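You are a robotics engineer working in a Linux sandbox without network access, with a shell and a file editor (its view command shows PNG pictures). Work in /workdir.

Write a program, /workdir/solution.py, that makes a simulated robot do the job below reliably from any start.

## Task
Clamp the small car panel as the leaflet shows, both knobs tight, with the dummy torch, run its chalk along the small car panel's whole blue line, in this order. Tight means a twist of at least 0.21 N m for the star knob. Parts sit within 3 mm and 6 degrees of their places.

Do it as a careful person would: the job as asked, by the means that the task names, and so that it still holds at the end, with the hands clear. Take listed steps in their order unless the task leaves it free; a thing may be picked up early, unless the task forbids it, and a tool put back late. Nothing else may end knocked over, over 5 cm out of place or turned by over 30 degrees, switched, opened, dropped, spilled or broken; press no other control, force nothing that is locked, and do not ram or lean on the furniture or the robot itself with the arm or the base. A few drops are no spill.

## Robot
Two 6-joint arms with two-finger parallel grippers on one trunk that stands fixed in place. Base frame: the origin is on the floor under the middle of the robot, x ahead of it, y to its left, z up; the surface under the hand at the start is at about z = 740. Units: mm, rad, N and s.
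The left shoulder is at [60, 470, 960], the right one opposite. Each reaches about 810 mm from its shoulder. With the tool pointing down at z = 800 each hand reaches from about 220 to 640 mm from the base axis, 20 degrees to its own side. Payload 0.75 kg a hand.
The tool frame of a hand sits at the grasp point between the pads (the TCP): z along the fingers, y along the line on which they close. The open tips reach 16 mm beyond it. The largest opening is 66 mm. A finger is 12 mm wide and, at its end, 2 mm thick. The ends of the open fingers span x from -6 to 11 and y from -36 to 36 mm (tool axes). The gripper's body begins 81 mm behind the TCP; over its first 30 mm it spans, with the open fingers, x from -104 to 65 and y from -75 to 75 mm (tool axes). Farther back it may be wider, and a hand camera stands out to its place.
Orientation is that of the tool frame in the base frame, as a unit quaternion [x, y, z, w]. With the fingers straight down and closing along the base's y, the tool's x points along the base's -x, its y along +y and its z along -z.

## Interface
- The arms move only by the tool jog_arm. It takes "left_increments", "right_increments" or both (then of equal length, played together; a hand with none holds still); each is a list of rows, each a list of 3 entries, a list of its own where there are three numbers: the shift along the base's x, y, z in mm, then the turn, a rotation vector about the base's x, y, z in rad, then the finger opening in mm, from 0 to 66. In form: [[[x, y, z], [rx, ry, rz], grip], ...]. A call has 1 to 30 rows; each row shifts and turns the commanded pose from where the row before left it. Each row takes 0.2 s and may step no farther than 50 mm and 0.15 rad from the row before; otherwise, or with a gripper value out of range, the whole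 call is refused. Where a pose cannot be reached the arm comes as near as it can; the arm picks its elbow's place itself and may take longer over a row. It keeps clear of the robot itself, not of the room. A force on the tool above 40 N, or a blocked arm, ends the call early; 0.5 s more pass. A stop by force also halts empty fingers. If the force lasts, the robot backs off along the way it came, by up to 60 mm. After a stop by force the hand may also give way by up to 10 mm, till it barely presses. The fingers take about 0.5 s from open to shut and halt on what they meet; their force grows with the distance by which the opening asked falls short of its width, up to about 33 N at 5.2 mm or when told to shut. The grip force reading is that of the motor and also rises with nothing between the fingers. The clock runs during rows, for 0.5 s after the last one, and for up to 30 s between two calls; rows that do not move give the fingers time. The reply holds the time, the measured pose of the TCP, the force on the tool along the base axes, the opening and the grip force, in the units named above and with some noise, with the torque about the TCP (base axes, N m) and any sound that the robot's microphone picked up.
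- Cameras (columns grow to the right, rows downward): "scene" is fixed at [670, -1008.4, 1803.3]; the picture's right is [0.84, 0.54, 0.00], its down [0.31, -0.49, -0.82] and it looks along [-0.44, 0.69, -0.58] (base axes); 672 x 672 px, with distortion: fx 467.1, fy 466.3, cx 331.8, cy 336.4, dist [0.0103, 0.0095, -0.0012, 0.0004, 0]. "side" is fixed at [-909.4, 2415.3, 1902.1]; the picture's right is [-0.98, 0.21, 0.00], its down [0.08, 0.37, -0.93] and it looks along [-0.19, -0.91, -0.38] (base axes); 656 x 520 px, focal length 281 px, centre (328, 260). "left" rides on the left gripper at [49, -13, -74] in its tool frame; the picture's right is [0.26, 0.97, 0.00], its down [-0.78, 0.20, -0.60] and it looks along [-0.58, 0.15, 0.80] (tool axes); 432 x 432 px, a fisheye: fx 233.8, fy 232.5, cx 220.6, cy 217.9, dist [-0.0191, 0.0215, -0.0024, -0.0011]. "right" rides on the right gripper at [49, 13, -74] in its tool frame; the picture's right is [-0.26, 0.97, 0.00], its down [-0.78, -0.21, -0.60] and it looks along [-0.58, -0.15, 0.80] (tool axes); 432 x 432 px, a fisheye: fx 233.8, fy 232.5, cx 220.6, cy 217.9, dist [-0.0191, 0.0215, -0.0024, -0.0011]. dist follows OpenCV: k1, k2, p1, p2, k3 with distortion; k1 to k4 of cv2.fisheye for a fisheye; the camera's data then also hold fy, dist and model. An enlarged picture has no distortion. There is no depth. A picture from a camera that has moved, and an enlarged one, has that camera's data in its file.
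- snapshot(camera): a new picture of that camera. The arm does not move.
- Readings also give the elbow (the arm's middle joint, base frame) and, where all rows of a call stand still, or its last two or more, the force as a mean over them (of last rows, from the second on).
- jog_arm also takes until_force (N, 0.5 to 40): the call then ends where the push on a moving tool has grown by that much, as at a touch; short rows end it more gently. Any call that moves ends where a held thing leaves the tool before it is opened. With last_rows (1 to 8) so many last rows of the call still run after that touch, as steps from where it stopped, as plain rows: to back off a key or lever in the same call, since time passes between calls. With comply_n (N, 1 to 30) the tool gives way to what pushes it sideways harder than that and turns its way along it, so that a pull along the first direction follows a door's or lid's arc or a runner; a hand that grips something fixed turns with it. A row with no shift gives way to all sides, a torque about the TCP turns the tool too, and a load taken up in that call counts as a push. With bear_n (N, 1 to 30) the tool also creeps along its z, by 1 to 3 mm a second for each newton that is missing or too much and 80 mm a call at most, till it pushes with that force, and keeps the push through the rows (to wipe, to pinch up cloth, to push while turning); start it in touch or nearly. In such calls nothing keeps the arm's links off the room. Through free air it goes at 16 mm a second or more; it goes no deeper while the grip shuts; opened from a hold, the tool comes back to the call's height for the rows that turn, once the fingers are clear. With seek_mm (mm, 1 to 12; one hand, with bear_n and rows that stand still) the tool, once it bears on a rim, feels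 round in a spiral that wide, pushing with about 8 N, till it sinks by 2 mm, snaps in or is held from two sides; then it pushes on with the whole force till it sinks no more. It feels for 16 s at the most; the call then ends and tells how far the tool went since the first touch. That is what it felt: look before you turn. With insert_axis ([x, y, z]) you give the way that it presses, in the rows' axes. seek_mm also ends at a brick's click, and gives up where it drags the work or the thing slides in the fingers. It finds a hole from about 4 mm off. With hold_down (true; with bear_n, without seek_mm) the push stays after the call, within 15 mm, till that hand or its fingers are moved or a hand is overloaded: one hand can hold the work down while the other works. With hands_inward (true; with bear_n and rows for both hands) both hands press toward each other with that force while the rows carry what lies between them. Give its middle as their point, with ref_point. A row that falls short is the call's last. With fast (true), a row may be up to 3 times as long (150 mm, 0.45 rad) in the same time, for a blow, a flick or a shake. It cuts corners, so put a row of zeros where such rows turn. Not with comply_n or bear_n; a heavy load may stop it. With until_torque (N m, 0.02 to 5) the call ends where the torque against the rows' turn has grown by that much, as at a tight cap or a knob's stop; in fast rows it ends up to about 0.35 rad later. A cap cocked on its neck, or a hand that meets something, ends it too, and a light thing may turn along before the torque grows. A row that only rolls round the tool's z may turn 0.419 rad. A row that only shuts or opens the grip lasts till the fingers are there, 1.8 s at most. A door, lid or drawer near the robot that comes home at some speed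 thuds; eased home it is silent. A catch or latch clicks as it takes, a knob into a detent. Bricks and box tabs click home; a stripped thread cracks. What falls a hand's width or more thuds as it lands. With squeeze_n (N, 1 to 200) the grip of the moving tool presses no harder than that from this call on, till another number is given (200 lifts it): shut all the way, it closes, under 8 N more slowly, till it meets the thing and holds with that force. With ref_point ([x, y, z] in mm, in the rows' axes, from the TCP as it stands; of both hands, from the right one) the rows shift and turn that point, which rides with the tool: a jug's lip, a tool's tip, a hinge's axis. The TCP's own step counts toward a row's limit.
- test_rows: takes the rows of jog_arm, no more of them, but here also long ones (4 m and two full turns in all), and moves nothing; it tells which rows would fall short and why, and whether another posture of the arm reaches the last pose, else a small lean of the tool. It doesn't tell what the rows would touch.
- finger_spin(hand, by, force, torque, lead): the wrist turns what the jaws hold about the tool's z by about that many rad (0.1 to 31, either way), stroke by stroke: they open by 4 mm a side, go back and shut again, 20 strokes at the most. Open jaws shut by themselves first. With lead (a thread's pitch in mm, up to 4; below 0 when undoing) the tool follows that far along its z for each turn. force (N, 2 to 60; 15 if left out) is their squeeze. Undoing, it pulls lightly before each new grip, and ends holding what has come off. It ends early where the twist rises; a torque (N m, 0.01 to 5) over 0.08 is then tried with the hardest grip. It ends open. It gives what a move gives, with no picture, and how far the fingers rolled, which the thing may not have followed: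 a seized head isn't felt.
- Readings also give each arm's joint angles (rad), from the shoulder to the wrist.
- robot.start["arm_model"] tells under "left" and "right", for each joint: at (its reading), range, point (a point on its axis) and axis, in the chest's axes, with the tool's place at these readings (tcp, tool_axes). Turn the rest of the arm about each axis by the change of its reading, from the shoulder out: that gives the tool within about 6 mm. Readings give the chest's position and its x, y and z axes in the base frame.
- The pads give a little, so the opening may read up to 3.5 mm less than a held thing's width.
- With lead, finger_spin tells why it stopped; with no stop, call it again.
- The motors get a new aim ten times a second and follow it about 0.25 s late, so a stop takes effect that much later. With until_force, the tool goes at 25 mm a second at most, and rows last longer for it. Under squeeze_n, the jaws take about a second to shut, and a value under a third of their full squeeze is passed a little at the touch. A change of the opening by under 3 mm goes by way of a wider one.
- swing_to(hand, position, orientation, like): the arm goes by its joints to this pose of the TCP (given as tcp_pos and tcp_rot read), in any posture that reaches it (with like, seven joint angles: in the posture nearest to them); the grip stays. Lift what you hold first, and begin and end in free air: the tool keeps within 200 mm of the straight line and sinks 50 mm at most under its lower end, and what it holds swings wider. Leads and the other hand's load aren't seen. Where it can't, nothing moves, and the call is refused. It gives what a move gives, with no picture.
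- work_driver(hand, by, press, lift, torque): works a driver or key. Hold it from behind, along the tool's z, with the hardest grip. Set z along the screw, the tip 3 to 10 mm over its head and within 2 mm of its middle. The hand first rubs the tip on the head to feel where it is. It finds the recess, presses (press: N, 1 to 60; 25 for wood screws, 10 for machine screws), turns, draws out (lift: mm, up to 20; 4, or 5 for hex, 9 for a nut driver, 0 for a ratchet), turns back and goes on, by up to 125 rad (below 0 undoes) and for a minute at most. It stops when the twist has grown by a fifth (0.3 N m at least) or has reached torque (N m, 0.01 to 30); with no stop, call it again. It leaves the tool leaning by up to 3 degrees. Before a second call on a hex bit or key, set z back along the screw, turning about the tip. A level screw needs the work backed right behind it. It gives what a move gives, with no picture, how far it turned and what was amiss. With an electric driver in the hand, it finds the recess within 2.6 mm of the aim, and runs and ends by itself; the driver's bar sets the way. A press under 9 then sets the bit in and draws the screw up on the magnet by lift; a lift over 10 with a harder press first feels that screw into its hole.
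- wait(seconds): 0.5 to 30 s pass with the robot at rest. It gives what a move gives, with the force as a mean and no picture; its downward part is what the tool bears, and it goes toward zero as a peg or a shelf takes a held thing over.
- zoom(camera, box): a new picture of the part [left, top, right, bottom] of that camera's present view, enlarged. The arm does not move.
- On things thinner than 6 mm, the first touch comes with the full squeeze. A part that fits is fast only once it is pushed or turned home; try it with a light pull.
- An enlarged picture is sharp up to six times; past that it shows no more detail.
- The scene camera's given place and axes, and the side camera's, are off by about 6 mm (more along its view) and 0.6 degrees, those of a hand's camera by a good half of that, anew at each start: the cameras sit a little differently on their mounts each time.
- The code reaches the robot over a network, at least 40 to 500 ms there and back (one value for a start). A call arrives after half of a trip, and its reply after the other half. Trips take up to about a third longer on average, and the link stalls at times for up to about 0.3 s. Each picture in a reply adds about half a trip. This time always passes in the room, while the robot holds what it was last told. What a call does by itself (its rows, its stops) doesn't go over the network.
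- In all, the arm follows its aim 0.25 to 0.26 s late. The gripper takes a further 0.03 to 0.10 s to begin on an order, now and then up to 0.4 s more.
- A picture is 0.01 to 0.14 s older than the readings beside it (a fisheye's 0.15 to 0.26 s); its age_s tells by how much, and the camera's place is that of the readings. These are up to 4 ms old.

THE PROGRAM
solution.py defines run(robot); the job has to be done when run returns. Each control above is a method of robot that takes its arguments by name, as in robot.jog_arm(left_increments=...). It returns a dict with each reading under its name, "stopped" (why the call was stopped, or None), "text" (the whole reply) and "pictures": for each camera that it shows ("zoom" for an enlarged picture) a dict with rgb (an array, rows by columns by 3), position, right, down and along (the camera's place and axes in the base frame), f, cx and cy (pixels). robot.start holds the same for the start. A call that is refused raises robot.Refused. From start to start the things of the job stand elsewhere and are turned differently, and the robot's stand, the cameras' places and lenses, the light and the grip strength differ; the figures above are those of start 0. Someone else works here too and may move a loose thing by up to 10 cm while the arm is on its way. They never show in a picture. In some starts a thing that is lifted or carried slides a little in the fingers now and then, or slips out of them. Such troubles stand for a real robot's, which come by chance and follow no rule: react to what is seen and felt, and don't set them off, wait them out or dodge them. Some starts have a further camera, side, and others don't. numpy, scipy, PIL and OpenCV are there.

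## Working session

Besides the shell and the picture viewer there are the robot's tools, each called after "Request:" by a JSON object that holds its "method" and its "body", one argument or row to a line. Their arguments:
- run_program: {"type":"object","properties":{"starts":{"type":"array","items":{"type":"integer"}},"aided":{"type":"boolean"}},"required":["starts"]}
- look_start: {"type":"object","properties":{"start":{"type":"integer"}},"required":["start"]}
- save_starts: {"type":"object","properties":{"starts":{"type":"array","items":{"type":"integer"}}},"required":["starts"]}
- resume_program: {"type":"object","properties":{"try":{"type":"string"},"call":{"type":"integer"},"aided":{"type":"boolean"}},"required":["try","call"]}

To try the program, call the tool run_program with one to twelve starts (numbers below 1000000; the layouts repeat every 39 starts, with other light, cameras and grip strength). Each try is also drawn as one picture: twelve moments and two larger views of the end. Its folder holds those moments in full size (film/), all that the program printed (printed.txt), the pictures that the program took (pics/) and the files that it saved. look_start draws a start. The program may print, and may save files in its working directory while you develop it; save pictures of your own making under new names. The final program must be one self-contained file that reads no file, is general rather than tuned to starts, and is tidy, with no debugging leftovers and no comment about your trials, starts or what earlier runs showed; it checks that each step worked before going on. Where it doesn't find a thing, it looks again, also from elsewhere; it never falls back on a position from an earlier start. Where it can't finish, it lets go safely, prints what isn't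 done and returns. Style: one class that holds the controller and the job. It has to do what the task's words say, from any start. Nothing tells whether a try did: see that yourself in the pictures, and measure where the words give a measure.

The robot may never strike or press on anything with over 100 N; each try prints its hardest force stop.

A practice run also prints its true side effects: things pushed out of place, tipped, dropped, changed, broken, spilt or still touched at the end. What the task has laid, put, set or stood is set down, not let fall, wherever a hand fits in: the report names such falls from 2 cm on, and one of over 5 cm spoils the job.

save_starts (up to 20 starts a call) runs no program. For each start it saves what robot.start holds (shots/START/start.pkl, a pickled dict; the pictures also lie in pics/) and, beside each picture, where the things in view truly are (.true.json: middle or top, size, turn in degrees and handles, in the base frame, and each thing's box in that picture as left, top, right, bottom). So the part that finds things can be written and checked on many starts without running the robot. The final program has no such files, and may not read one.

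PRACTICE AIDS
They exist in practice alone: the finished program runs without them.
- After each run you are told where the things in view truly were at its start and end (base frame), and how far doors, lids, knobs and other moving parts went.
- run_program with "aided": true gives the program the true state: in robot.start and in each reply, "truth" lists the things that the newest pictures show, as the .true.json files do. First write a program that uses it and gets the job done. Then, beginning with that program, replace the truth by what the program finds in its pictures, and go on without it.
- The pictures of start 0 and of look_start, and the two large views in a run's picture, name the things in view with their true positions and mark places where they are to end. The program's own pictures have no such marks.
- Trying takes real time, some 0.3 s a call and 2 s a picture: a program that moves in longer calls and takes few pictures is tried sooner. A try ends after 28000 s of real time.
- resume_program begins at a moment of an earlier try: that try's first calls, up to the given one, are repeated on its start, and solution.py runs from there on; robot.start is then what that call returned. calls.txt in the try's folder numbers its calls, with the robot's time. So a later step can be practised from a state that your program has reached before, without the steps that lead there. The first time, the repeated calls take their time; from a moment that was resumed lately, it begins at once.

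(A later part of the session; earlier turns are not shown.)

```bash
cd /workdir && cat src/90_hands.py
```

```text
    # ------------------------------------------------------------ going about

    def travel(self, arm, goal):
        """Take a hand to a pose, with the other arm out of its way."""
        for _ in range(3):
            for other in self.arms:
                if other.jolted or other is not arm and not other.parked:
                    self.park(other)
            arm.parked, arm.bias = False, np.zeros(3)
            trouble = self.follow(arm, self.route(arm, goal), 35 if arm.held is None else 25, rests=2)
            if not trouble:
                return
        self.failures.append(goal)
        raise LookupError(f'the {arm.name} arm was stopped on its way: {trouble}')

    def park(self, arm):
        self.follow(arm, self.route(arm, self.rest_pose(arm)))
        self.swing(arm, self.rest_pose(arm))
        arm.parked = True

    def look_at(self, arm, point, height, tilt, side=0.0, roll=0.0):
        """A picture of a point on the bench, taken with the hand at a height over it."""
        for tilt in np.arange(tilt, 1.1, 0.05):
            pose = facing(arm, [*point[:2], self.table], tilt, side, roll)
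            pose = pose @ shift(z=height / pose[2, 2])
            if norm(wrist(arm, pose)) < 585:
                break
        arm.grip = OPEN
        self.travel(arm, within_reach(arm, pose))
        return self.picture(arm)

    def sweep(self, arm, roll=0.0):
        return [self.look_at(arm, [x, y * arm.side], 225, tilt, roll=roll) for x, y, tilt in
                ((340, 480, 0), (580, 500, 0.3), (580, 240, 0.3), (500, 30, 0.35), (340, 0, 0.2), (340, 240, 0.1))]

    def survey(self):
        """Look over the bench, learn how the arms and their cameras truly stand, and find the parts."""
        pictures, self.jig = [], None
        for arm in self.arms:
            self.swing(arm, self.rest_pose(arm))
            arm.parked = True
        for arm in self.arms:
            views, tips = self.sweep(arm), []
            for opening in (24, 45, OPEN):
                self.set_grip(arm, opening)
                tips.append(self.picture(arm, [*(views[0].centre - [95, 107]), *(views[0].centre + [95, 83])]))
            self.find_mount(arm, views + tips)
            for roll in (0, 1.2, -1.2):
                if self.jig is None:
                    views += self.sweep(arm, roll) if roll else []
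                    self.find_jig([self.register(view) for view in views])
            if self.jig is None:
                raise RuntimeError('the trim jig is nowhere to be seen')
            for angles in ((0.45, -0.3, -2.2), (0.6, 0.35, -1.1), (0.45, 0, 0), (0.6, -0.35, 1.1), (0.45, 0.3, 2.2)):
                views.append(self.look_at(arm, self.jig[:3, 3], 205, *angles))
            pictures += views
            self.calibrate(pictures, (0, np.pi) if arm is self.arms[0] else (0,))
            self.learn_colours(arm, [self.register(view) for view in views[-5:]])
        self.calibrate(pictures)
        self.map_ground([self.register(picture) for picture in pictures])
        self.take_stock(pictures, PARTS)
        self.surveyed, self.clue = True, None

    # ------------------------------------------------------------ fine moves

    def pressure(self, arm):
        """The upward force on a hand, and how far the hand stands above its commanded place."""
        return np.array([self.reading(arm, 'ft_force')[Z], self.read_tool(arm)[Z, 3] - arm.command[Z, 3]])

    def hover(self, arm, pose, point, tolerance, play=0.2 * np.eye(3)):
        """Go to a pose nearby till a point of the hand is in line.

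        Each correction backs the motors off and comes in again, so that friction holds the joints as on the way down.
        """
        aim = within_reach(arm, tipped(arm, pose, point, play))
        way = gap(self.tool(arm), aim)
        if np.abs(inverse(arm, aim) - inverse(arm, self.tool(arm))).max() > 2:
            raise LookupError(f'the {arm.name} wrist would have to turn over')
        if norm(way * [1, 1, 1, 200, 200, 200]) > 8:
            self.follow(arm, [motor_joints(arm, within_reach(arm, shift(z=z) @ aim)) for z in (max(-way[Z] - 8, 3), 3)], 15)
        sense = np.sign(motor_joints(arm, shift(z=-14) @ aim) - motor_joints(arm, aim))
        sense[0] = 1
        for count in range(7):
            if self.readings['stopped']:
                self.back_off(arm, f'the {arm.name} hand was stopped')
            joints = motor_joints(arm, tipped(arm, shift(*arm.bias) @ aim, point, play, REACH + 2))
            self.send(arm, [forward(arm, joints + lead(joints, share * sense, self.load(arm)))
                            for share in (-1.6, -1.6, -0.1, 0.87)])
            arm.sense = sense
            miss = apply(pose, point) - apply(self.tool(arm), point)
            self.trace('  hover', miss @ self.bearings(arm), arm.bias @ self.bearings(arm), gap(self.tool(arm), pose)[3:] * 57)  #DBG
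            if norm(miss * [1, 1, 0.15]) < tolerance + 0.06 * count:
                return
            arm.bias = np.clip(arm.bias + miss * max(0.9 - 0.3 * count, 0.4), -9, 9)

    def bearings(self, arm):  #DBG
        return turn(Z, inverse(arm, self.tool(arm))[0])[:3, :3]  #DBG

    def rise(self, arm, height, pace=8.0):
        self.follow(arm, [motor_joints(arm, within_reach(arm, shift(z=z) @ self.tool(arm), REACH + 6))
                          for z in np.linspace(0, height, int(height / pace) + 2)[1:]], rests=2)

    @staticmethod
    def steer(arm, point, move):
        """The command that moves a point of the hand sideways by the wrist, which has no friction, and down by the arm."""
        centre, start = apply(arm.command, [[0, 0, -HAND], point])
        swing = np.array([-move[Y], move[X], 0]) / min(start[Z] - centre[Z], -80)
        command = shift(*centre) @ twist(np.r_[0, 0, 0, swing]) @ shift(*-centre) @ arm.command
        return shift(z=min(start[Z] + move[Z] - apply(command, point)[Z], 0)) @ command

    def lower(self, arm, point, goal, step, guided=0.0):
        """Steer a point of the hand down to a goal, or till something holds it up.

        Over the last, guided, millimetres it is left to find its own way, and a wiggle is tried against friction.
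        """
        axes = turn(Z, inverse(arm, self.tool(arm))[0])
        free, stuck = [self.pressure(arm)], np.inf
        for _ in range(40):
            miss = goal - apply(self.tool(arm), point)
            force, lag = self.pressure(arm) - np.median(free, 0)
            self.trace('  lower', miss @ self.bearings(arm), np.r_[force, lag], self.reading(arm, 'ft_force') @ self.bearings(arm))  #DBG
            rest = -miss[Z]
            commands = [self.steer(arm, point, np.r_[np.clip(0.85 * miss[:2], -2, 2) * (rest > guided), -min(step, rest)])]
            if force > 3 and lag > 1.5 or lag > 7:
                if not 7 < rest < min(guided, stuck - 1.5):
                    return
                stuck, commands = rest, shift(*apply(axes, WIGGLE).T) @ arm.command
            elif force < 1.5 and lag < 2.5:
                free.append(self.pressure(arm))
            if rest < 0.7 or self.send(arm, commands):
                return

    # ------------------------------------------------------------ taking things

    def lose(self, thing, point, words):
        """Forget where a thing is, note where to look for it, and raise LookupError."""
        self.things = [other for other in self.things if other is not thing]
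        self.clue = point
        raise LookupError(f'the {thing.kind} {words}')

    def mind_load(self, arm):
        if arm.held is not None and self.reading(arm, 'width') < 0.55 * HOLDS[arm.held.kind].width:
            thing, arm.held = arm.held, None
            self.lose(thing, apply(self.tool(arm), PINCH[:3, 3]), 'left the fingers')

    def follow_clue(self, kind):
        """Look for a missing part in the seats near the clue, then round the clue."""
        point, self.clue, pictures = self.clue, None, []
        arm = min(self.arms, key=lambda arm: norm(point - arm.shoulder) + 150 * arm.parked)
        for seat in self.free_seats(kind) if SEATS[kind].place else ():
            thing = self.new_thing(kind, self.jig @ seat, seat)
            if self.missing(kind) and norm(thing.pose[:2, 3] - point[:2]) < 75 and self.inspect(arm, thing):
                self.things.append(thing)
        for angles in ((0.1, 0, 0), (0.3, 0.3, 1.3), (0.3, -0.3, -1.3)):
            if self.missing(kind):
                self.clue = None
                pictures.append(self.look_at(arm, point, 190, *angles))
                self.take_stock(pictures, [kind])

    def recover(self, kind):
        """Find the missing parts of a kind, by the clues and by looking all over the bench."""
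        sweeps = [(arm, roll) for roll in (0.9, -0.9) for arm in sorted(self.arms, key=lambda arm: arm.parked)]
        for sweep in [None, *sweeps]:
            if sweep and self.missing(kind):
                self.take_stock(self.sweep(*sweep), [kind])
            for _ in range(2):
                if self.clue is not None and self.missing(kind):
                    self.follow_clue(kind)
            self.clue = None
        if self.missing(kind):
            raise RuntimeError(f'a {kind} is nowhere to be seen')

    def locate(self, arm, thing, reach):
        """Look at a loose thing from close by and correct its pose. Raises LookupError if it is not there."""
        form = SHAPES[thing.kind]
        self.pause()
        picture = self.picture(arm)
        screens = self.screens(picture, self.middle(thing), thing)
        sight = self.spot(picture, thing, reach, 0.4 * reach / form.radius, screens)
        self.show('locate', [picture], form, sight, screens)  #DBG
        if form.radius < 50:
            zoom = self.close_up(picture, apply(sight.pose, form.middle), form.radius + 8)
            doubt = looseness(thing, [2, 2, 0.3], 2.5 if leans(thing) else 0.6)
            sight = fit([picture, zoom], form, sight.pose, doubt, (1.5, 1, 0.6, 0.35), screens)
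            self.show('locate', [zoom], form, sight, screens)  #DBG
        self.trace('locate', thing.kind, round(sight.score, 2), gap(thing.pose, sight.pose) * [1, 1, 1, 57, 57, 57])  #DBG
        if sight.score < 0.45:
            self.lose(thing, self.middle(thing), 'is not where it was')
        thing.pose = sight.pose

    def straddle(self, plan):
        """Bring the open fingers round a thing. Gives the point on it where they should meet."""
        arm, thing = plan.arm, plan.thing
        pinch = apply(plan.take, PINCH[:3, 3])
        tips = apply(thing.pose @ plan.take, hand_balls(gape(thing.kind))[:, :3])
        overlap = apply(thing.pose, SHAPES[thing.kind].corners)[:, Z].max() - tips[:, Z].min()
        arm.grip = gape(thing.kind)
        self.travel(arm, within_reach(arm, shift(z=overlap + 37) @ settled(thing) @ plan.take))
        self.locate(arm, thing, 12)
        for _ in range(3):
            self.hover(arm, shift(z=overlap + 7) @ settled(thing) @ plan.take, PINCH[:3, 3], 1.8)
            self.locate(arm, thing, 4)
            goal = apply(thing.pose, pinch)
            if norm((goal - apply(self.tool(arm), PINCH[:3, 3]))[:2]) < 3:
                break
        self.misses += 1
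        self.lower(arm, PINCH[:3, 3], goal, 4)
        if apply(self.tool(arm), PINCH[:3, 3])[Z] - goal[Z] > min(overlap - 1, 6):
            self.back_off(arm, f'the fingers were held up beside the {thing.kind}')
        return goal

    def back_off(self, arm, words):
        """Note a hand's pose as one to avoid, rise from it, and raise LookupError."""
        self.failures.append(self.tool(arm))
        self.rise(arm, 30, 5)
        raise LookupError(words)

    def grasp(self, plan):
        arm, thing = plan.arm, plan.thing
        if np.isinf(plan.cost):
            raise RuntimeError(f'no hand can do what is needed with the {thing.kind}')
        if hasattr(plan, 'goal'): self.trace('== plan', plan.thing.kind, plan.arm.name, round(plan.cost, 1), 'tilt', round(np.degrees(-np.arcsin(plan.hold[2, 0]))), (untwist(plan.take @ inv(plan.hold))[3:] * 57).round().tolist(), plan.thing.pose[:3, 3], plan.thing.stance, plan.goal[:3, 3], plan.direct)  #DBG
        goal = self.straddle(plan)
        self.set_grip(arm, 0)
        if self.reading(arm, 'width') > HOLDS[thing.kind].width + 2:
            self.set_grip(arm, gape(thing.kind))
            self.back_off(arm, f'the fingers shut on more than the {thing.kind}')
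        offset = apply(inv(self.tool(arm) @ PINCH), goal) * [1, 0, 1]
        arm.held, arm.in_hand = thing, shift(*offset) @ inv(plan.hold)
        arm.taken = arm.in_hand
        self.trace('gripped', self.reading(arm, 'width'), apply(inv(self.tool(arm) @ PINCH), goal))  #DBG

    def pick(self, plan):
        self.grasp(plan)
        self.rise(plan.arm, 75 if plan.thing.kind == 'torch' else 20, 6)
        self.check_hold(plan.arm, [self.picture(plan.arm)])
        self.misses = 0

    def drag(self, thing):
        """Press the shut fingers on a thing and draw it clear, if a hand can. Raises LookupError to have it found anew."""
        line = np.linspace(self.middle(thing), self.middle(thing) + [0, 0, 70], 71)
        top = line[np.argmax(distance_to(SHAPES[thing.kind], thing.pose, line) > 0)]
        yaw, tilt, roll = grid(around(24), np.arange(0, 1.1, 0.1), around(8))
        ways = turn(Z, yaw) @ turn(Y, np.pi - tilt) @ turn(Z, roll) @ inv(PINCH @ shift(z=3))
        move = self.way_out(thing)
        ends = shift(*np.transpose([top, top + move]))
        costs = np.array([self.effort(arm, thing, ends, ways, 30).max(0) + 2 * tilt ** 2 for arm in self.arms])
        if costs.min() > 25:
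            return
        arm, pose = self.arms[costs.min(1).argmin()], ends[0] @ ways[costs.min(0).argmin()]
        self.trace('== drag', thing.kind, arm.name, round(costs.min(), 1), top, move)  #DBG
        arm.grip, self.misses = 0, self.misses - 2
        self.travel(arm, within_reach(arm, shift(z=45) @ pose))
        self.locate(arm, thing, 12)
        pose = shift(*self.middle(thing) - line[0]) @ pose
        self.hover(arm, shift(z=7) @ pose, PINCH[:3, 3], 2)
        path = [shift(*arm.bias + share * move - [0, 0, 6]) @ pose for share in (0, 1.2)]
        self.follow(arm, [motor_joints(arm, within_reach(arm, mark)) for mark in path], 4, rests=2)
        self.trace('dragged', gap(pose, self.tool(arm))[:3], self.reading(arm, 'ft_force'))  #DBG
        self.rise(arm, 40)
        self.lose(thing, self.middle(thing) + move, 'had to be drawn clear')

    def check_hold(self, arm, pictures):
        """See how the held thing lies in the fingers. It may have swung or slid since it was taken."""
        kind, tool = arm.held.kind, self.tool(arm)
        firmness = inv(spread([1.5, 0.6, 1.5], [0.03, 0.1, 0.03], inv(arm.taken) @ PINCH))
        for axis in HOLDS[kind].steady:
            firmness[3 + axis, 3 + axis] += 1e6
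        screens = self.screens(pictures[0], apply(tool, arm.in_hand[:3, 3]))
        starts = [shift(z=slide) @ tool @ PINCH @ turn(Y, swing) @ inv(PINCH) @ arm.in_hand
                  for slide, swing in ((0, 0), (-4, 0), (3, 0), (0, -0.13), (0, 0.13), (0, -0.28), (0, 0.28))]
        sights = [fit(pictures, SHAPES[kind], tool @ arm.taken, inv(firmness), np.geomspace(2.5, 0.2, 6), screens, start)
                  for start in [*starts, tool @ arm.taken]]
        sight = max(sights, key=lambda one: one.found * one.score ** 3)
        self.show('held', pictures, SHAPES[kind], sight, screens)  #DBG
        self.trace('held', kind, round(sight.score, 2), untwist(inv(tool @ PINCH) @ sight.pose @ inv(arm.taken) @ PINCH) * [1, 1, 1, 57, 57, 57], 'w', self.reading(arm, 'width'), [s is sight for s in sights].index(True))  #DBG
        arm.in_hand = inv(tool) @ sight.pose

    # ------------------------------------------------------------ placing things

    def guide_screens(self, arm, tool, mouth):
        """What may hide the guide of the held part: that part, and the things that stand higher."""
        return [(SHAPES[arm.held.kind], tool @ arm.in_hand)] + [
            (form, pose) for form, pose in self.solids()[1:] if apply(pose, form.corners)[:, Z].max() > mouth[Z, 3] + 5]

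    def vantage(self, arm, pose, guide, mouth):
        """A pose near a given one from which the held part's guide shows best, and steeply."""
        best = 0, within_reach(arm, shift(z=25) @ pose)
        for radius, angle, height in zip(*grid((15, 30, 50), around(12), (0, 25))):
            tool = shift(radius * np.cos(angle), radius * np.sin(angle), height) @ pose
            if np.isinf(strain(arm, tool)) or self.gaps(arm, tool[None], self.hand(arm), self.table).min() < 8:
                continue
            view = Bag(**{**vars(arm.sample), 'pose': tool @ arm.mount,
                          'screens': [(finger_shape(self.reading(arm, 'width')), tool)]})
            screens = self.guide_screens(arm, tool, mouth)
            shown = min(len(visible(view, guide, mouth @ shift(*miss), screens).points) for miss in circle(0, 0, 4, 3))
            ray = view.pose[:3, 3] - mouth[:3, 3]
            best = max(best, (shown * ray[Z] / norm(ray) / (150 + radius + 2 * height), tool), key=lambda option: option[0])
        return best[1]

    def sight_guide(self, arm, guide, mouth):
        """Where the held part's guide truly is: roughly by the whole jig, then by itself in a close-up."""
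        pictures = [self.picture(arm)]
        screens = [(SHAPES[arm.held.kind], self.tool(arm) @ arm.in_hand), *self.solids()[1:]]
        doubt = spread([4, 4, 0.7], 0.008, inv(self.jig) @ mouth)
        jig = max((fit(pictures, SHAPES['jig'], self.jig, doubt, np.geomspace(blur, 0.6, 6), screens) for blur in (8, 3)),
                  key=lambda one: one.score)
        prior = mouth  #DBG
        if jig.score > 0.55:
            mouth = upright(jig.pose @ inv(self.jig) @ mouth)
        if guide.radius < 100:
            pictures.append(self.close_up(pictures[0], mouth[:3, 3], max(32, 0.8 * guide.radius)))
        self.check_hold(arm, pictures)
        screens = self.guide_screens(arm, self.tool(arm), mouth)
        moves = shift(*grid(*[np.linspace(-1, 1, 25) * (2.5 if jig.score > 0.55 else 6)] * 2))
        guess = mouth @ moves[rate(pictures[-1], guide, mouth, moves, screens).argmax()]
        sight = fit(pictures[-1:], guide, guess, spread([1, 1, 0.5], [1e-4, 1e-4, 0.005]), (0.7, 0.5, 0.3), screens)
        self.show('seat', pictures, guide, sight, screens)  #DBG
        self.trace('guide', round(sight.score, 2), int(sight.found), untwist(inv(mouth) @ sight.pose)[:3], 'jig', round(jig.score, 2), untwist(inv(prior) @ mouth)[:3])  #DBG
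        return sight.pose if sight.score > 0.48 else mouth

    def let_go(self, arm):
        thing, arm.held, self.misses = arm.held, None, 0
        thing.pose = self.tool(arm) @ arm.in_hand
        thing.stance = stance_of(thing.kind, thing.pose)
        self.set_grip(arm, gape(thing.kind))
        self.rise(arm, 45)

    def set_down(self, arm, pose):
        """Put the held thing on a free place."""
        thing, middle = arm.held, SHAPES[arm.held.kind].middle
        thing.seat = None
        self.travel(arm, within_reach(arm, shift(z=22) @ pose @ inv(arm.in_hand)))
        self.check_hold(arm, [self.picture(arm)])
        self.hover(arm, shift(z=9) @ pose @ inv(arm.in_hand), apply(arm.in_hand, middle), 4)
        self.lower(arm, apply(arm.in_hand, middle), apply(pose, middle) - [0, 0, 4], 3, 7)
        self.let_go(arm)
        rest = PARTS[thing.kind].stances[thing.stance].rest
        place = upright(thing.pose @ inv(rest))
        thing.pose = shift(z=self.ground[cell_of(place[:2, 3])] - place[Z, 3]) @ place @ rest

    def put_aside(self, arm):
        """Set the held thing down on the handiest free place, as near level as the hand can hold it."""
        thing = arm.held
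        numbers = {1} if thing.kind == 'torch' else {0, thing.stance}
        places = np.concatenate([self.free_places(thing, number).reshape(-1, 4, 4) for number in numbers])
        slip = untwist(inv(PINCH) @ arm.in_hand @ inv(arm.taken) @ PINCH)
        for share in np.linspace(1, 0, 5):
            hold = inv(PINCH @ twist(share * slip) @ inv(PINCH) @ arm.taken)
            costs = self.effort(arm, thing, places, hold[None], 30)
            if np.isfinite(costs).any():
                return self.set_down(arm, places[costs.argmin()] @ hold @ arm.in_hand)
        self.set_down(arm, settled(thing) @ inv(arm.taken) @ arm.in_hand)

    def approach(self, arm, home):
        """Carry the held part to its guide. Gives its home, corrected by what is seen there."""
        fitting = SEATS[arm.held.kind]
        mouth = self.jig @ shift(*apply(inv(self.jig) @ home, [0, fitting.hole, fitting.entry]))
        above = shift(z=fitting.entry + 20) @ home @ inv(arm.in_hand)
        above = within_reach(arm, tipped(arm, above, arm.in_hand[:3, 3], self.jig[:3, :3] * fitting.tip))
        if fitting.guide is None:
            self.travel(arm, above)
            self.check_hold(arm, [self.picture(arm)])
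            return home
        self.travel(arm, self.vantage(arm, above, fitting.guide, mouth))
        return self.sight_guide(arm, fitting.guide, mouth) @ inv(mouth) @ home

    def measure(self, arm, home):
        """How high the held part's hole, its origin and its lowest corner stand over their home."""
        self.check_hold(arm, [self.picture(arm)])
        kind, miss = arm.held.kind, inv(home) @ self.tool(arm) @ arm.in_hand
        self.trace('inserted', kind, apply(miss, [0, SEATS[kind].hole, 0]) - [0, SEATS[kind].hole, 0], untwist(miss)[3:] * 57, 'entry', round(SEATS[kind].entry, 1))  #DBG
        return apply(miss, [0, SEATS[kind].hole, 0])[Z], miss[Z, 3], apply(miss, SHAPES[kind].corners)[:, Z].min()

    def line_up(self, arm, aim, height, tolerance):
        """Hold a part at a height over an aim, tilted against the way it would swing and jam. Gives its hole."""
        fitting, grip = SEATS[arm.held.kind], apply(inv(arm.in_hand), PINCH[:3, 3])[Y]
        moment = 2.7 * (fitting.hole - grip) + self.load(arm) * grip
        pose = shift(z=height) @ aim @ shift(y=fitting.hole) @ turn(X, -np.clip(moment / 2500, -0.035, 0.035))
        hole = arm.in_hand @ shift(y=fitting.hole)
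        self.hover(arm, pose @ inv(hole), hole[:3, 3], tolerance, 2 * self.jig[:3, :3] * fitting.tip)
        return hole[:3, 3]

    def enter(self, arm, home):
        """Peck round its guide till the held part goes on. Raises LookupError if it will not."""
        fitting = SEATS[arm.held.kind]
        ray = (self.tool(arm) @ arm.mount - home @ shift(y=fitting.hole))[:2, 3]
        for aim in shift(*apply(turn(Z, np.arctan2(ray[Y], ray[X])), level(PECKS, 0)).T) @ home:
            hole = self.line_up(arm, aim, fitting.entry + 6, 1.6)
            self.lower(arm, hole, apply(aim, [0, fitting.hole, fitting.entry - 6]), 1.5, 5)
            if self.measure(arm, home)[0] < fitting.entry - 3.2:
                return
            if lean(inv(arm.taken) @ arm.in_hand) > 0.35:
                break
        self.failures.append(home @ inv(arm.in_hand))
        self.back_off(arm, f'the {arm.held.kind} would not go on')

    def slide(self, arm, home):
        """Slide the held part down its guide as far as it will go, easing it when it jams, and let go."""
        fitting = SEATS[arm.held.kind]
        hole = apply(arm.in_hand, [0, fitting.hole, 0])
        inward = np.sign(apply(inv(arm.in_hand), PINCH[:3, 3])[Y] / 2 - fitting.hole)
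        for easing in [*EASINGS, None]:
            self.lower(arm, hole, apply(home, [0, fitting.hole, -4]), 4, fitting.entry + 4)
            height, origin, lowest = self.measure(arm, home)
            if height > fitting.entry - 2:
                self.back_off(arm, f'the {arm.held.kind} came off its guide')
            if max(height, origin) < fitting.slide or lowest < 2 or easing is None:
                return self.let_go(arm)
            hole = self.line_up(arm, home @ shift(easing[X], easing[Y] * inward), height + 3, np.inf)

    def insert(self, arm, home):
        home = self.approach(arm, home)
        self.enter(arm, home)
        self.slide(arm, home)

    def inspect(self, arm, thing):
        """Whether a part is seen in its seat, or hanging on its stud, from here or from elsewhere.

        If so, its pose is corrected.
        """
        form, seat = PIN_HEAD if thing.kind == 'pin' else SHAPES[thing.kind], self.pose_of(thing)
        fitting = SEATS[thing.kind]
        heights = np.arange(0, fitting.entry - 6, 2.0) if fitting.hole else np.zeros(1)
        droops = np.minimum(heights / 137, fitting.hole / 30 / np.minimum(fitting.entry - heights, 20))
        hangs = shift(0, fitting.hole, heights) @ turn(X, droops) @ shift(y=-fitting.hole)
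        slides = shift(*grid(*[np.linspace(-5, 5, 11 if fitting.hole else 21)] * 2))
        moves = (slides[:, None] @ hangs @ lobes(thing.kind)).reshape(-1, 4, 4)
        for roll in (None, 1.2, -1.2):
            picture = self.picture(arm) if roll is None else self.look_at(arm, seat[:3, 3], 130, 0.2, roll=roll)
            screens = self.screens(picture, self.middle(thing), thing)
            if form.radius < 30:
                picture = self.close_up(picture, apply(seat, form.middle), 30)
            guess = seat @ moves[rate(picture, form, seat, moves, screens).argmax()]
            sight = fit([picture], form, guess, spread([1.5, 1.5, 0.5], 0.02), (1.5, 1, 0.5, 0.3), screens)
            self.show('part', [picture], form, sight, screens)  #DBG
            self.trace('inspect', thing.kind, round(sight.score, 2), gap(seat, sight.pose) * [1, 1, 1, 57, 57, 57])  #DBG
            if sight.score > 0.48 and lean(inv(guess) @ sight.pose) < 0.06 and norm(gap(seat, sight.pose)[:2]) < 6.5:
                thing.pose = sight.pose
                return True
        return False

    def fetch(self, thing, targets):
        """Take up a loose part so that it can be put at a target, if need be by way of places where it is held anew."""
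        if PARTS[thing.kind].stances[thing.stance].better is None:
            self.drag(thing)
        for _ in range(5):
            plan = self.plan(thing, targets)
            if plan.cramp + 13 * self.misses > 25:
                self.drag(thing)
            self.pick(plan)
            if plan.direct:
                return plan
            self.set_down(plan.arm, plan.goal)
        raise RuntimeError(f'no hand can bring the {thing.kind} to its place')

    def lay_out(self, kind):
        """Move the parts of a kind to handier places if they could hardly be fetched once the jig is built up."""
        self.recover(kind)
        for pair in self.assign(kind):
            if pair.cost < 12:
                break
            stops = self.free_places(pair.thing, 0, 15)
            stops = stops[~self.footprints(self.solids()[:1], 0)[cell_of(stops[:, 0, :2, 3])]]
            onward = pair.later.onward(pair.thing, stops, pair.targets)
            least = onward.min(initial=np.inf)
            places = stops[onward < least + 2].reshape(-1, 4, 4)
            if len(places) and self.plan(pair.thing, places).cost + least + 5 < pair.cost:
                self.trace('== lay out', kind, round(pair.cost, 1), round(least, 1), len(places))  #DBG
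                plan = self.fetch(pair.thing, places)
                self.set_down(plan.arm, plan.goal)

    def press_home(self, thing):
        """Take a part that hangs above its seat and slide it down. Raises LookupError if it stays up."""
        for _ in range(3):
            if thing.pose[Z, 3] - self.pose_of(thing)[Z, 3] < 7:
                return
            plan = self.plan(thing, self.pose_of(thing)[None])
            self.grasp(plan)
            home = upright(thing.pose)
            home[Z, 3] = self.pose_of(thing)[Z, 3]
            self.line_up(plan.arm, home, self.measure(plan.arm, home)[0] + 3, np.inf)
            self.slide(plan.arm, home)
            self.confirm(plan.arm, thing)
        raise LookupError(f'the {thing.kind} hangs above its seat')

    def confirm(self, arm, thing):
        if not self.inspect(arm, thing):
            self.lose(thing, self.middle(thing), 'is not in its seat')

    def mount(self, kind):
        """Put the parts of a kind in their seats on the jig."""
        self.recover(kind)
        for thing in self.known(kind):
            if thing.seat is not None:
                self.press_home(thing)
        while self.free_seats(kind):
            pair = self.assign(kind)[0]
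            plan = self.fetch(pair.thing, pair.targets)
            self.insert(plan.arm, upright(plan.goal))
            plan.thing.seat = upright(inv(self.jig) @ plan.goal)
            self.confirm(plan.arm, plan.thing)
            self.press_home(plan.thing)

    def show(self, *data):  #DBG
        pass  #DBG
  #DBG
```

```bash
cd /workdir && cat src/5_motion.py src/8_plan.py src/94_work.py; cat tmp/fuzz.txt | cut -c1-200 | tail -50
```

```text
class Job:
    """Drives the robot through the job. A step that cannot be done raises RuntimeError."""

    def __init__(self, robot):
        self.robot = robot
        self.readings = dict(robot.start)
        self.arms = [self.new_arm('left', 1), self.new_arm('right', -1)]
        self.table = 740.0
        self.jig = self.room = self.clue = None
        self.things, self.failures, self.misses, self.surveyed = [], [], 0, False

    def new_arm(self, name, side):
        start = self.robot.start
        camera = start['pictures'][name]
        mount = shift(*camera['position'])
        mount[:3, :3] = Rotation.from_matrix(np.column_stack([camera[k] for k in ('right', 'down', 'along')])).as_matrix()
        arm = Bag(name=name, side=side, shoulder=np.add(start['chest position'], start['arm_model'][name]['point'][1]),
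                  flaws=np.zeros(8), sense=np.zeros(6), bias=np.zeros(3), grip=OPEN, held=None, in_hand=None,
                  taken=None, parked=False, jolted=False)
        arm.command = self.read_tool(arm)
        arm.mount = inv(arm.command) @ mount
        return arm

    # ------------------------------------------------------------ readings

    def reading(self, arm, name):
        return np.array(self.readings[f'{arm.name}_{name}'])

    def read_tool(self, arm):
        pose = shift(*self.reading(arm, 'tcp_pos'))
        pose[:3, :3] = Rotation.from_quat(self.reading(arm, 'tcp_rot')).as_matrix()
        return pose

    def tool(self, arm):
        return true_tool(arm, self.read_tool(arm), arm.flaws)

    def picture(self, arm, box=None):
        """A picture from a hand's camera, or an enlarged part of it."""
        if box is None:
            data = self.robot.snapshot(camera=arm.name)['pictures'][arm.name]
        else:
            data = self.robot.zoom(camera=arm.name, box=[int(value) for value in box])['pictures']['zoom']
        picture = Bag(image=cv2.GaussianBlur(np.float32(data['rgb']), (0, 0), 0.8), grain=None, hues=None, arm=arm,
                      focal=np.array([data['f'], data.get('fy', data['f'])]),
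                      centre=np.array([data['cx'], data['cy']]) - 0.5,
                      fisheye=[*data['dist'][::-1], 1] if data.get('model') == 'fisheye' else None,
                      read=self.read_tool(arm), opening=float(self.reading(arm, 'width')))
        if box is None:
            arm.sample = picture
        return self.register(picture)

    @staticmethod
    def register(picture):
        """Work out where a picture was taken from, by what is known of its arm."""
        tool = true_tool(picture.arm, picture.read, picture.arm.flaws)
        picture.pose = tool @ picture.arm.mount
        picture.screens = [(finger_shape(picture.opening), tool)]
        return picture

    def close_up(self, wide, point, radius):
        """An enlarged picture of what lies within a radius of a point."""
        size = np.array(wide.image.shape[1::-1])
        half = np.clip(radius * wide.focal[0] / norm(point - wide.pose[:3, 3]), 36, 120)
        middle = np.clip(project(wide, point), half, size - half)
        return self.picture(wide.arm, [*(middle - half), *(middle + half)])

    # ------------------------------------------------------------ moving

    def send(self, arm, commands, rests=0):
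        """Jog through commanded poses. Gives the reason if the robot stopped early."""
        rows, last, trouble = [], arm.command, None
        for command in commands:
            step = gap(last, command)
            count = int(max(norm(step[:3]) / 48, norm(step[3:]) / 0.145)) + 1
            rows += [step / count] * count
            last = command
        rows += [np.zeros(6)] * rests
        while rows and not trouble:
            batch, rows = np.round(rows[:30], 6), rows[30:]
            increments = [[row[:3], row[3:], float(arm.grip)] for row in batch.tolist()]
            reply = self.robot.jog_arm(**{f'{arm.name}_increments': increments})
            self.readings.update(reply)
            trouble = reply['stopped'] or next((line for line in reply['text'].splitlines() if 'out of reach' in line), None)
            for row in batch:
                arm.command = nudged(arm.command, row)
        if trouble:
            self.trace('TROUBLE', trouble)  #DBG
            joints = inverse(arm, self.read_tool(arm))
            arm.command = forward(arm, joints + lead(joints, SAGGED if reply['stopped'] else arm.sense, self.load(arm)))
            arm.jolted = True
        self.mind_load(arm)
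        return trouble

    @staticmethod
    def load(arm):
        return 0 if arm.held is None else HOLDS[arm.held.kind].weight

    def follow(self, arm, route, pace=35.0, rests=0):
        """Go through joint readings, at so many mm a row, aiming ahead by what the joints will trail."""
        here = inverse(arm, self.read_tool(arm))
        commands = []
        for goal in route:
            change = goal - here
            marks = forward(arm, np.linspace(here, goal, 4))
            steps = np.array([gap(a, b) for a, b in zip(marks, marks[1:])])
            count = int(max(norm(steps[:, :3], axis=1).sum(), 280 * norm(steps[:, 3:], axis=1).sum()) / pace) + 1
            for joints in np.linspace(here, goal, count + 1)[1:]:
                arm.sense = np.clip(arm.sense + change / count / 0.003, -1, 1)
                commands.append(forward(arm, joints + lead(joints, arm.sense, self.load(arm))))
            here = goal
        return self.send(arm, commands, rests)

    def pause(self):
        self.readings.update(self.robot.wait(seconds=0.5))

    def set_grip(self, arm, opening):
        arm.grip = opening
        self.send(arm, [], rests=2)

    def rest_pose(self, arm):
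        return facing(arm, arm.shoulder + [230, 0, 70], 0)

    def swing(self, arm, pose):
        """Go to a pose by the robot's own planner, after which the commanded pose is known exactly."""
        self.readings.update(self.robot.swing_to(hand=arm.name, position=pose[:3, 3].tolist(),
                                                 orientation=Rotation.from_matrix(pose[:3, :3]).as_quat().tolist()))
        arm.jolted = bool(self.readings['stopped'])
        arm.command = self.read_tool(arm) if arm.jolted else pose

    # ------------------------------------------------------------ planning

    @staticmethod
    def hand(arm):
        """Balls that cover a hand and what it holds."""
        if arm.held is None:
            return hand_balls(arm.grip)
        form = SHAPES[arm.held.kind]
        points = apply(arm.in_hand, np.vstack([form.edges[::10, 0], form.corners[::3]]))
        return np.vstack([hand_balls(HOLDS[arm.held.kind].width), np.c_[points, np.zeros(len(points))]])

    def gaps(self, arm, tools, balls, floor, ignored=None):
        """For tool poses, the least gap between the arm and each known solid, the beam, and what rises above a floor."""
        points = np.concatenate([apply(tools, balls[:, :3]), forearm_points(arm, tools)], -2)
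        radii = np.r_[balls[:, 3], 45, 45, 45]
        gaps = [(distance_to(form, pose, points) - radii).min(-1) for form, pose in self.solids(ignored)]
        levels = self.table + TERRACES
        terrace = np.hypot(self.room[cell_of(points)], np.maximum(points[..., 2:] - levels, 0)) - radii[:, None]
        terrace = np.where(levels > np.reshape(floor, (-1, 1)) + 2.5, terrace.min(-2), 99)
        beam = norm(np.maximum((points - arm.shoulder)[..., ::2] - BEAM, 0), axis=-1) - radii
        return np.array(gaps + [beam.min(-1), terrace.min(-1)])

    def effort(self, arm, thing, poses, holds, rise, play=None):
        """The cost of holding a thing at each pose in each way, tipped within a play, and of rising from there."""
        tools = poses[..., None, :, :] @ holds
        floor = np.broadcast_to(self.ground[cell_of(poses[..., :2, 3])][..., None], tools.shape[:-2])
        balls = hand_balls(gape(thing.kind))
        cost = np.where(tools[..., Z, Z] < -0.42, (tools[..., Z, X] + 0.3) ** 2 + 4 * tools[..., Z, Y] ** 2, np.inf)
        for tool in self.failures:
            cost += 3.0 * (norm((tools - tool) * [1, 1, 1, 0.02], axis=(-1, -2)) < 0.6)
        fine = np.isfinite(cost)
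        if play is not None and fine.any():
            eased = tipped(arm, tools[fine], PINCH[:3, 3], play, REACH - 4)
            swings = Rotation.from_matrix((eased @ inv(tools[fine]))[:, :3, :3]).as_rotvec()
            cost[fine] += 4 * norm(swings @ inv(play).T, axis=1) ** 2
            tools[fine] = eased
        cost[fine] += (strain(arm, tools[fine]) + strain(arm, shift(z=rise) @ tools[fine])) / 2
        fine = np.isfinite(cost)
        lowest = (apply(tools[fine], balls[:, :3])[..., Z] - balls[:, 3]).min(-1) - floor[fine]
        gaps = np.min([self.gaps(arm, shift(z=z) @ tools[fine], balls, floor[fine], thing) for z in (0, 20)], 0)
        cost[fine] += np.where(gaps < -12, np.inf, (np.maximum(5 - gaps, 0) / 3) ** 2 + 30 * (gaps < -5)).sum(0)
        cost[fine] += np.where(lowest < -1.5, np.inf, 2 * np.maximum(1 - lowest, 0))
        return cost

    def delivery(self, thing, targets, holds):
        """For each arm, the cost of putting a thing at each target with each hold."""
        seat = SEATS[thing.kind]
        play = self.jig[:3, :3] * seat.tip
        return 2 * np.array([self.effort(arm, thing, targets, holds, seat.entry + 12, play) for arm in self.arms])

    def stopover(self, thing, stops, holds, costs):
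        """For each arm, the costs of its cheapest holds plus those of using them at some free places."""
        totals = np.full((2, *stops.shape[:2], len(holds)), np.inf)
        for arm, total, cost in zip(self.arms, totals, costs):
            some = np.argsort(cost)[:min(np.isfinite(cost).sum(), 45)]
            total[..., some] = self.effort(arm, thing, stops, holds[some], 30) + cost[some]
        return totals + self.brink(stops[..., None, :2, 3])

    def brink(self, points):
        """The cost of leaving a thing at points near the bench's edge."""
        return (np.maximum(60 - depth(self.bench)[cell_of(points)], 0) / 20) ** 4

    def onward(self, thing, stops, targets):
        """The cost of bringing a thing from each of some free places to one of its targets."""
        (holds,), (extra,) = grips(thing.kind, False)
        return self.stopover(thing, stops, holds, self.delivery(thing, targets, holds).min(1) + extra).min((0, 2, 3))

    def plan(self, thing, targets, slanting=False):
        """Choose the arm, the hold and the goal for a thing: a target, or a free place on the way to one."""
        ways, extra = grips(thing.kind, slanting)
        holds, ways = ways[0], spins(thing.kind)[:, None, None] @ ways
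        takes = np.array([self.effort(arm, thing, settled(thing), ways.reshape(-1, 4, 4), 30) for arm in self.arms])
        takes = (takes.reshape(2, -1, *extra.shape) + extra).reshape(2, -1, len(holds))
        gives = self.delivery(thing, targets, holds)
        totals, goals = takes.min(1)[:, None] + gives, targets
        for number in {thing.stance, PARTS[thing.kind].stances[thing.stance].better} - {None}:
            if totals.min() <= takes.min() + gives.min() + RELAY_COST:
                break
            stops = self.free_places(thing, number)
            onward = self.onward(thing, stops, targets)[:, None, None] + RELAY_COST
            relayed = self.stopover(thing, stops, holds, takes.min(1)) + onward
            totals = np.concatenate([totals, relayed.reshape(2, -1, len(holds))], 1)
            goals = np.concatenate([goals, stops.reshape(-1, 4, 4)])
        if totals.min() > gives.min() + 6 and HOLDS[thing.kind].slant and not slanting:
            return self.plan(thing, targets, True)
        side, goal, hold = np.unravel_index(totals.argmin(), totals.shape)
        spin, way = np.unravel_index(takes[side, :, hold].argmin(), ways.shape[:2])
        return Bag(cost=totals.min(), cramp=takes.min(), thing=thing, arm=self.arms[side], take=ways[spin, way, hold],
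                   hold=ways[spin, 0, hold], goal=goals[goal] @ holds[hold] @ inv(ways[spin, 0, hold]),
                   direct=goal < len(targets))

    def foresee(self, thing, seat):
        """The job as it will stand if a part is the last of its kind to be mounted, and goes to a given seat."""
        later, kinds = copy(self), MOUNTED[:MOUNTED.index(thing.kind) + 1]
        later.things = [one for one in self.things if one is thing or one.seat is not None or one.kind not in kinds]
        later.things += [self.new_thing(kind, self.jig @ other, other) for kind in kinds
                         for other in self.free_seats(kind) if not np.array_equal(other, seat)]
        return later

    def assign(self, kind):
        """Pair the loose parts of a kind with the free seats at the least cost. The hardest pair comes first."""
        pairs = [Bag(thing=thing, targets=self.jig @ seat @ spins(kind), later=self.foresee(thing, seat))
                 for thing in self.known(kind) if thing.seat is None for seat in self.free_seats(kind)]
        for pair in pairs:
            pair.cost = min(pair.later.plan(pair.thing, pair.targets).cost, 999)
        best = min(zip(pairs, pairs[::-1]), key=lambda both: both[0].cost + both[1].cost)
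        return sorted(best, key=lambda pair: -pair.cost)[:len(pairs)]

    def elbow_room(self, thing, points):
        """How far points on the ground lie from the nearest rise, stud or other thing."""
        studs = [(Bag(corners=corners), self.jig) for corners in SHAPES['jig'].hulls[1:]]
        clear = (self.heights == self.ground) & ~self.footprints(self.solids(thing)[1:] + studs, 4)
        cells, terrace = cell_of(points), np.searchsorted(self.table + TERRACES, points[..., Z] + 2.5)
        return np.minimum(self.room[(*cells, terrace)], depth(clear)[cells])

    def free_places(self, thing, number, least=10):
        """Flat places with some room round them for a thing in a stance; for each, the poses that hold alike."""
        way = PARTS[thing.kind].stances[number]
        turns = spins(thing.kind)[::12 if abs(way.rest[Z, Z]) < 0.9 else HOLDS[thing.kind].spins // 13 + 1]
        x, y, yaw = grid(np.arange(280, 660, 10), np.arange(-420, 420, 14), around(18)[:max(18 // len(turns), 1)])
        places = shift(x, y, self.ground[cell_of(np.c_[x, y])]) @ turn(Z, yaw)
        half = np.abs(apply(way.rest, SHAPES[thing.kind].corners)).max(0)
        area = np.column_stack(grid(*(np.linspace(-side, side, int(side / 7) + 2) for side in half[:2]), [0]))
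        flat = depth(cv2.morphologyEx(self.ground, cv2.MORPH_GRADIENT, np.ones((3, 3))) == 0)
        margin = np.minimum(self.elbow_room(thing, apply(places, area)), flat[cell_of(apply(places, area / 2))]).min(1)
        margin = np.minimum(margin, depth(self.bench)[cell_of(np.c_[x, y])] - 24)
        order = np.argsort(-margin)[:(margin > least).sum()]
        zones = np.c_[x // 70, y // 70, yaw][order]
        return places[order][np.unique(zones, axis=0, return_index=True)[1], None] @ way.rest @ turns

    def way_out(self, thing):
        """The shift that rights a thing lying on its side, or else gives the fingers the most room round it."""
        if PARTS[thing.kind].stances[thing.stance].better is None:
            return thing.pose[:3, Z] * [-30, -30, 0]
        moves = level(circle(0, 0, 28, 12), 0)
        poses = shift(*moves.T) @ settled(thing)
        ways = (spins(thing.kind)[:, None] @ grips(thing.kind, False)[0]).reshape(-1, 4, 4)
        cramps = np.min([self.effort(arm, thing, poses, ways, 30) for arm in self.arms], (0, 2))
        body = level(apply(thing.pose, SHAPES[thing.kind].edges[::4, 0])[:, :2], self.ground[cell_of(self.middle(thing))])
        room = np.minimum(self.elbow_room(thing, body + np.linspace(moves / 4, moves, 4)[:, :, None]), 25).mean((0, 2))
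        return moves[np.argmin(np.minimum(cramps, 40) - 2 * room + 4 * self.brink(self.middle(thing) + moves))]

    def route(self, arm, goal):
        """Joint readings that lead to a pose, as low as may be, over whatever stands between."""
        if self.room is None:
            return [motor_joints(arm, goal)]
        start = self.tool(arm)
        balls = self.hand(arm)
        options = []
        for inward, height in zip(*grid((0, 100, 200), np.arange(30, 330, 25))):
            corners = [shift(z=max(self.table + height - pose[Z, 3], least)) @ pose
                       for pose, least in ((start, 0), (goal, 12))]
            corners = [within_reach(arm, pose, max(min(norm(wrist(arm, pose)), REACH + 3) - inward, 260)) for pose in corners]
            joints = inverse(arm, np.array([start, *corners, goal]))
            marks = np.concatenate([forward(arm, np.linspace(a, b, count))
                                    for a, b, count in zip(joints, joints[1:], (10, 50, 10))])
            gaps = self.gaps(arm, marks, balls, self.table - 5).min(0)
            travelled = np.r_[0, norm(np.diff(apply(marks, balls[:, :3])[..., :2], axis=0), axis=2).max(1).cumsum()]
            wanted = np.minimum(gaps[0] - 2 + 0.2 * travelled, gaps[-1] - 2 + 0.2 * (travelled[-1] - travelled))
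            lack = max((np.minimum(wanted, 25) - gaps).max(), 0)
            options.append((lack + 0.02 * (height + inward), [*corners, goal]))
            if lack == 0:
                break
        best = min(options, key=lambda option: option[0])
        self.trace('route', round(best[0], 1), len(options), *[p[:3, 3].round() for p in best[1]])  #DBG
        return [motor_joints(arm, pose) for pose in best[1]]

    # ------------------------------------------------------------ the whole job

    def empty_hands(self):
        for arm in self.arms:
            if arm.held is not None:
                self.put_aside(arm)

    def persist(self, step, *details):
        """Do a step, beginning it anew with empty hands whenever something is not as it should be."""
        for _ in range(10):
            try:
                self.empty_hands()
                return step(*details)
            except (LookupError, self.robot.Refused) as trouble:
                print(f'{trouble}; trying again')
                if type(trouble) is not LookupError: print(__import__('traceback').format_exc())  #DBG
        raise RuntimeError('a step went wrong again and again')

    def withdraw(self):
        for arm in self.arms:
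            if not arm.parked:
                self.park(arm)

    def work(self):
        steps = [('find the jig and the parts', self.survey), ('find the torch', self.recover, 'torch')]
        steps += [(f'have at hand every {kind}', self.lay_out, kind) for kind in MOUNTED[:0:-1]]
        steps += [(f'mount every {kind}', self.mount, kind) for kind in MOUNTED]
        steps += [('tighten both knobs', self.tighten), ('chalk the blue line', self.chalk_line)]
        for queue in (steps, [('take the hands clear', self.withdraw)]):
            try:
                while queue:
                    self.persist(*queue[0][1:])
                    queue[0][0].startswith('have') or self.mark(queue[0][0].split()[-1])  #DBG
                    del queue[0]
            except RuntimeError as trouble:
                print(f'Not done, as {trouble}:', '; '.join(step[0] for step in queue))


def run(robot):
    Job(robot).work()
036_start18 1 38s picks 16 pi:L54/16
036_start7 1 72s picks 17
036_start8 1 57s picks 16 pi:L45/16> pi:R54/13 pa:L41/22
036_start48 1 58s picks 15
036_start49 1 58s picks 16
035_start0 1 48s picks 15
036_start56 1 121s picks 16
035_start2 1 78s picks 15
035_start5 1 53s picks 14 st:R41/14>
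035_start3 1 87s picks 17 st:R0/13>
035_start13 1 69s picks 15
036_start7 2 65s picks 13 STRAP!![ 769. -352.]
036_start18 2 49s picks 17 pi:L54/16
036_start8 2 54s picks 15 pi:R54/13 pa:L41/22
036_start49 2 50s picks 16
036_start48 2 67s picks 14 COLLAR!![ 733. -202.]
035_start0 2 40s picks 14
036_start56 2 55s picks 13 ra:L41/12
035_start2 2 70s picks 17
035_start3 2 67s picks 17
035_start5 2 38s picks 14
035_start13 2 56s picks 9 [DRAG strap 3.9] STRAP!![ 766. -268.] COLLAR!![ 734. -185.]
036_start7 3 63s picks 15
036_start18 3 66s picks 17 pi:R50/14
036_start8 3 68s picks 13 pi:L41/16> pi:R54/14 pa:L45/27 [DRAG strap 3.3] STRAP!![ 792. -425.]
036_start48 3 67s picks 16
036_start49 3 53s picks 12 [DRAG strap 1.2] [DRAG strap 2.0] STRAP!![ 764. -353.]
036_start56 3 108s picks 15 ra:L45/9
035_start0 3 80s picks 14
035_start2 3 67s picks 14
```

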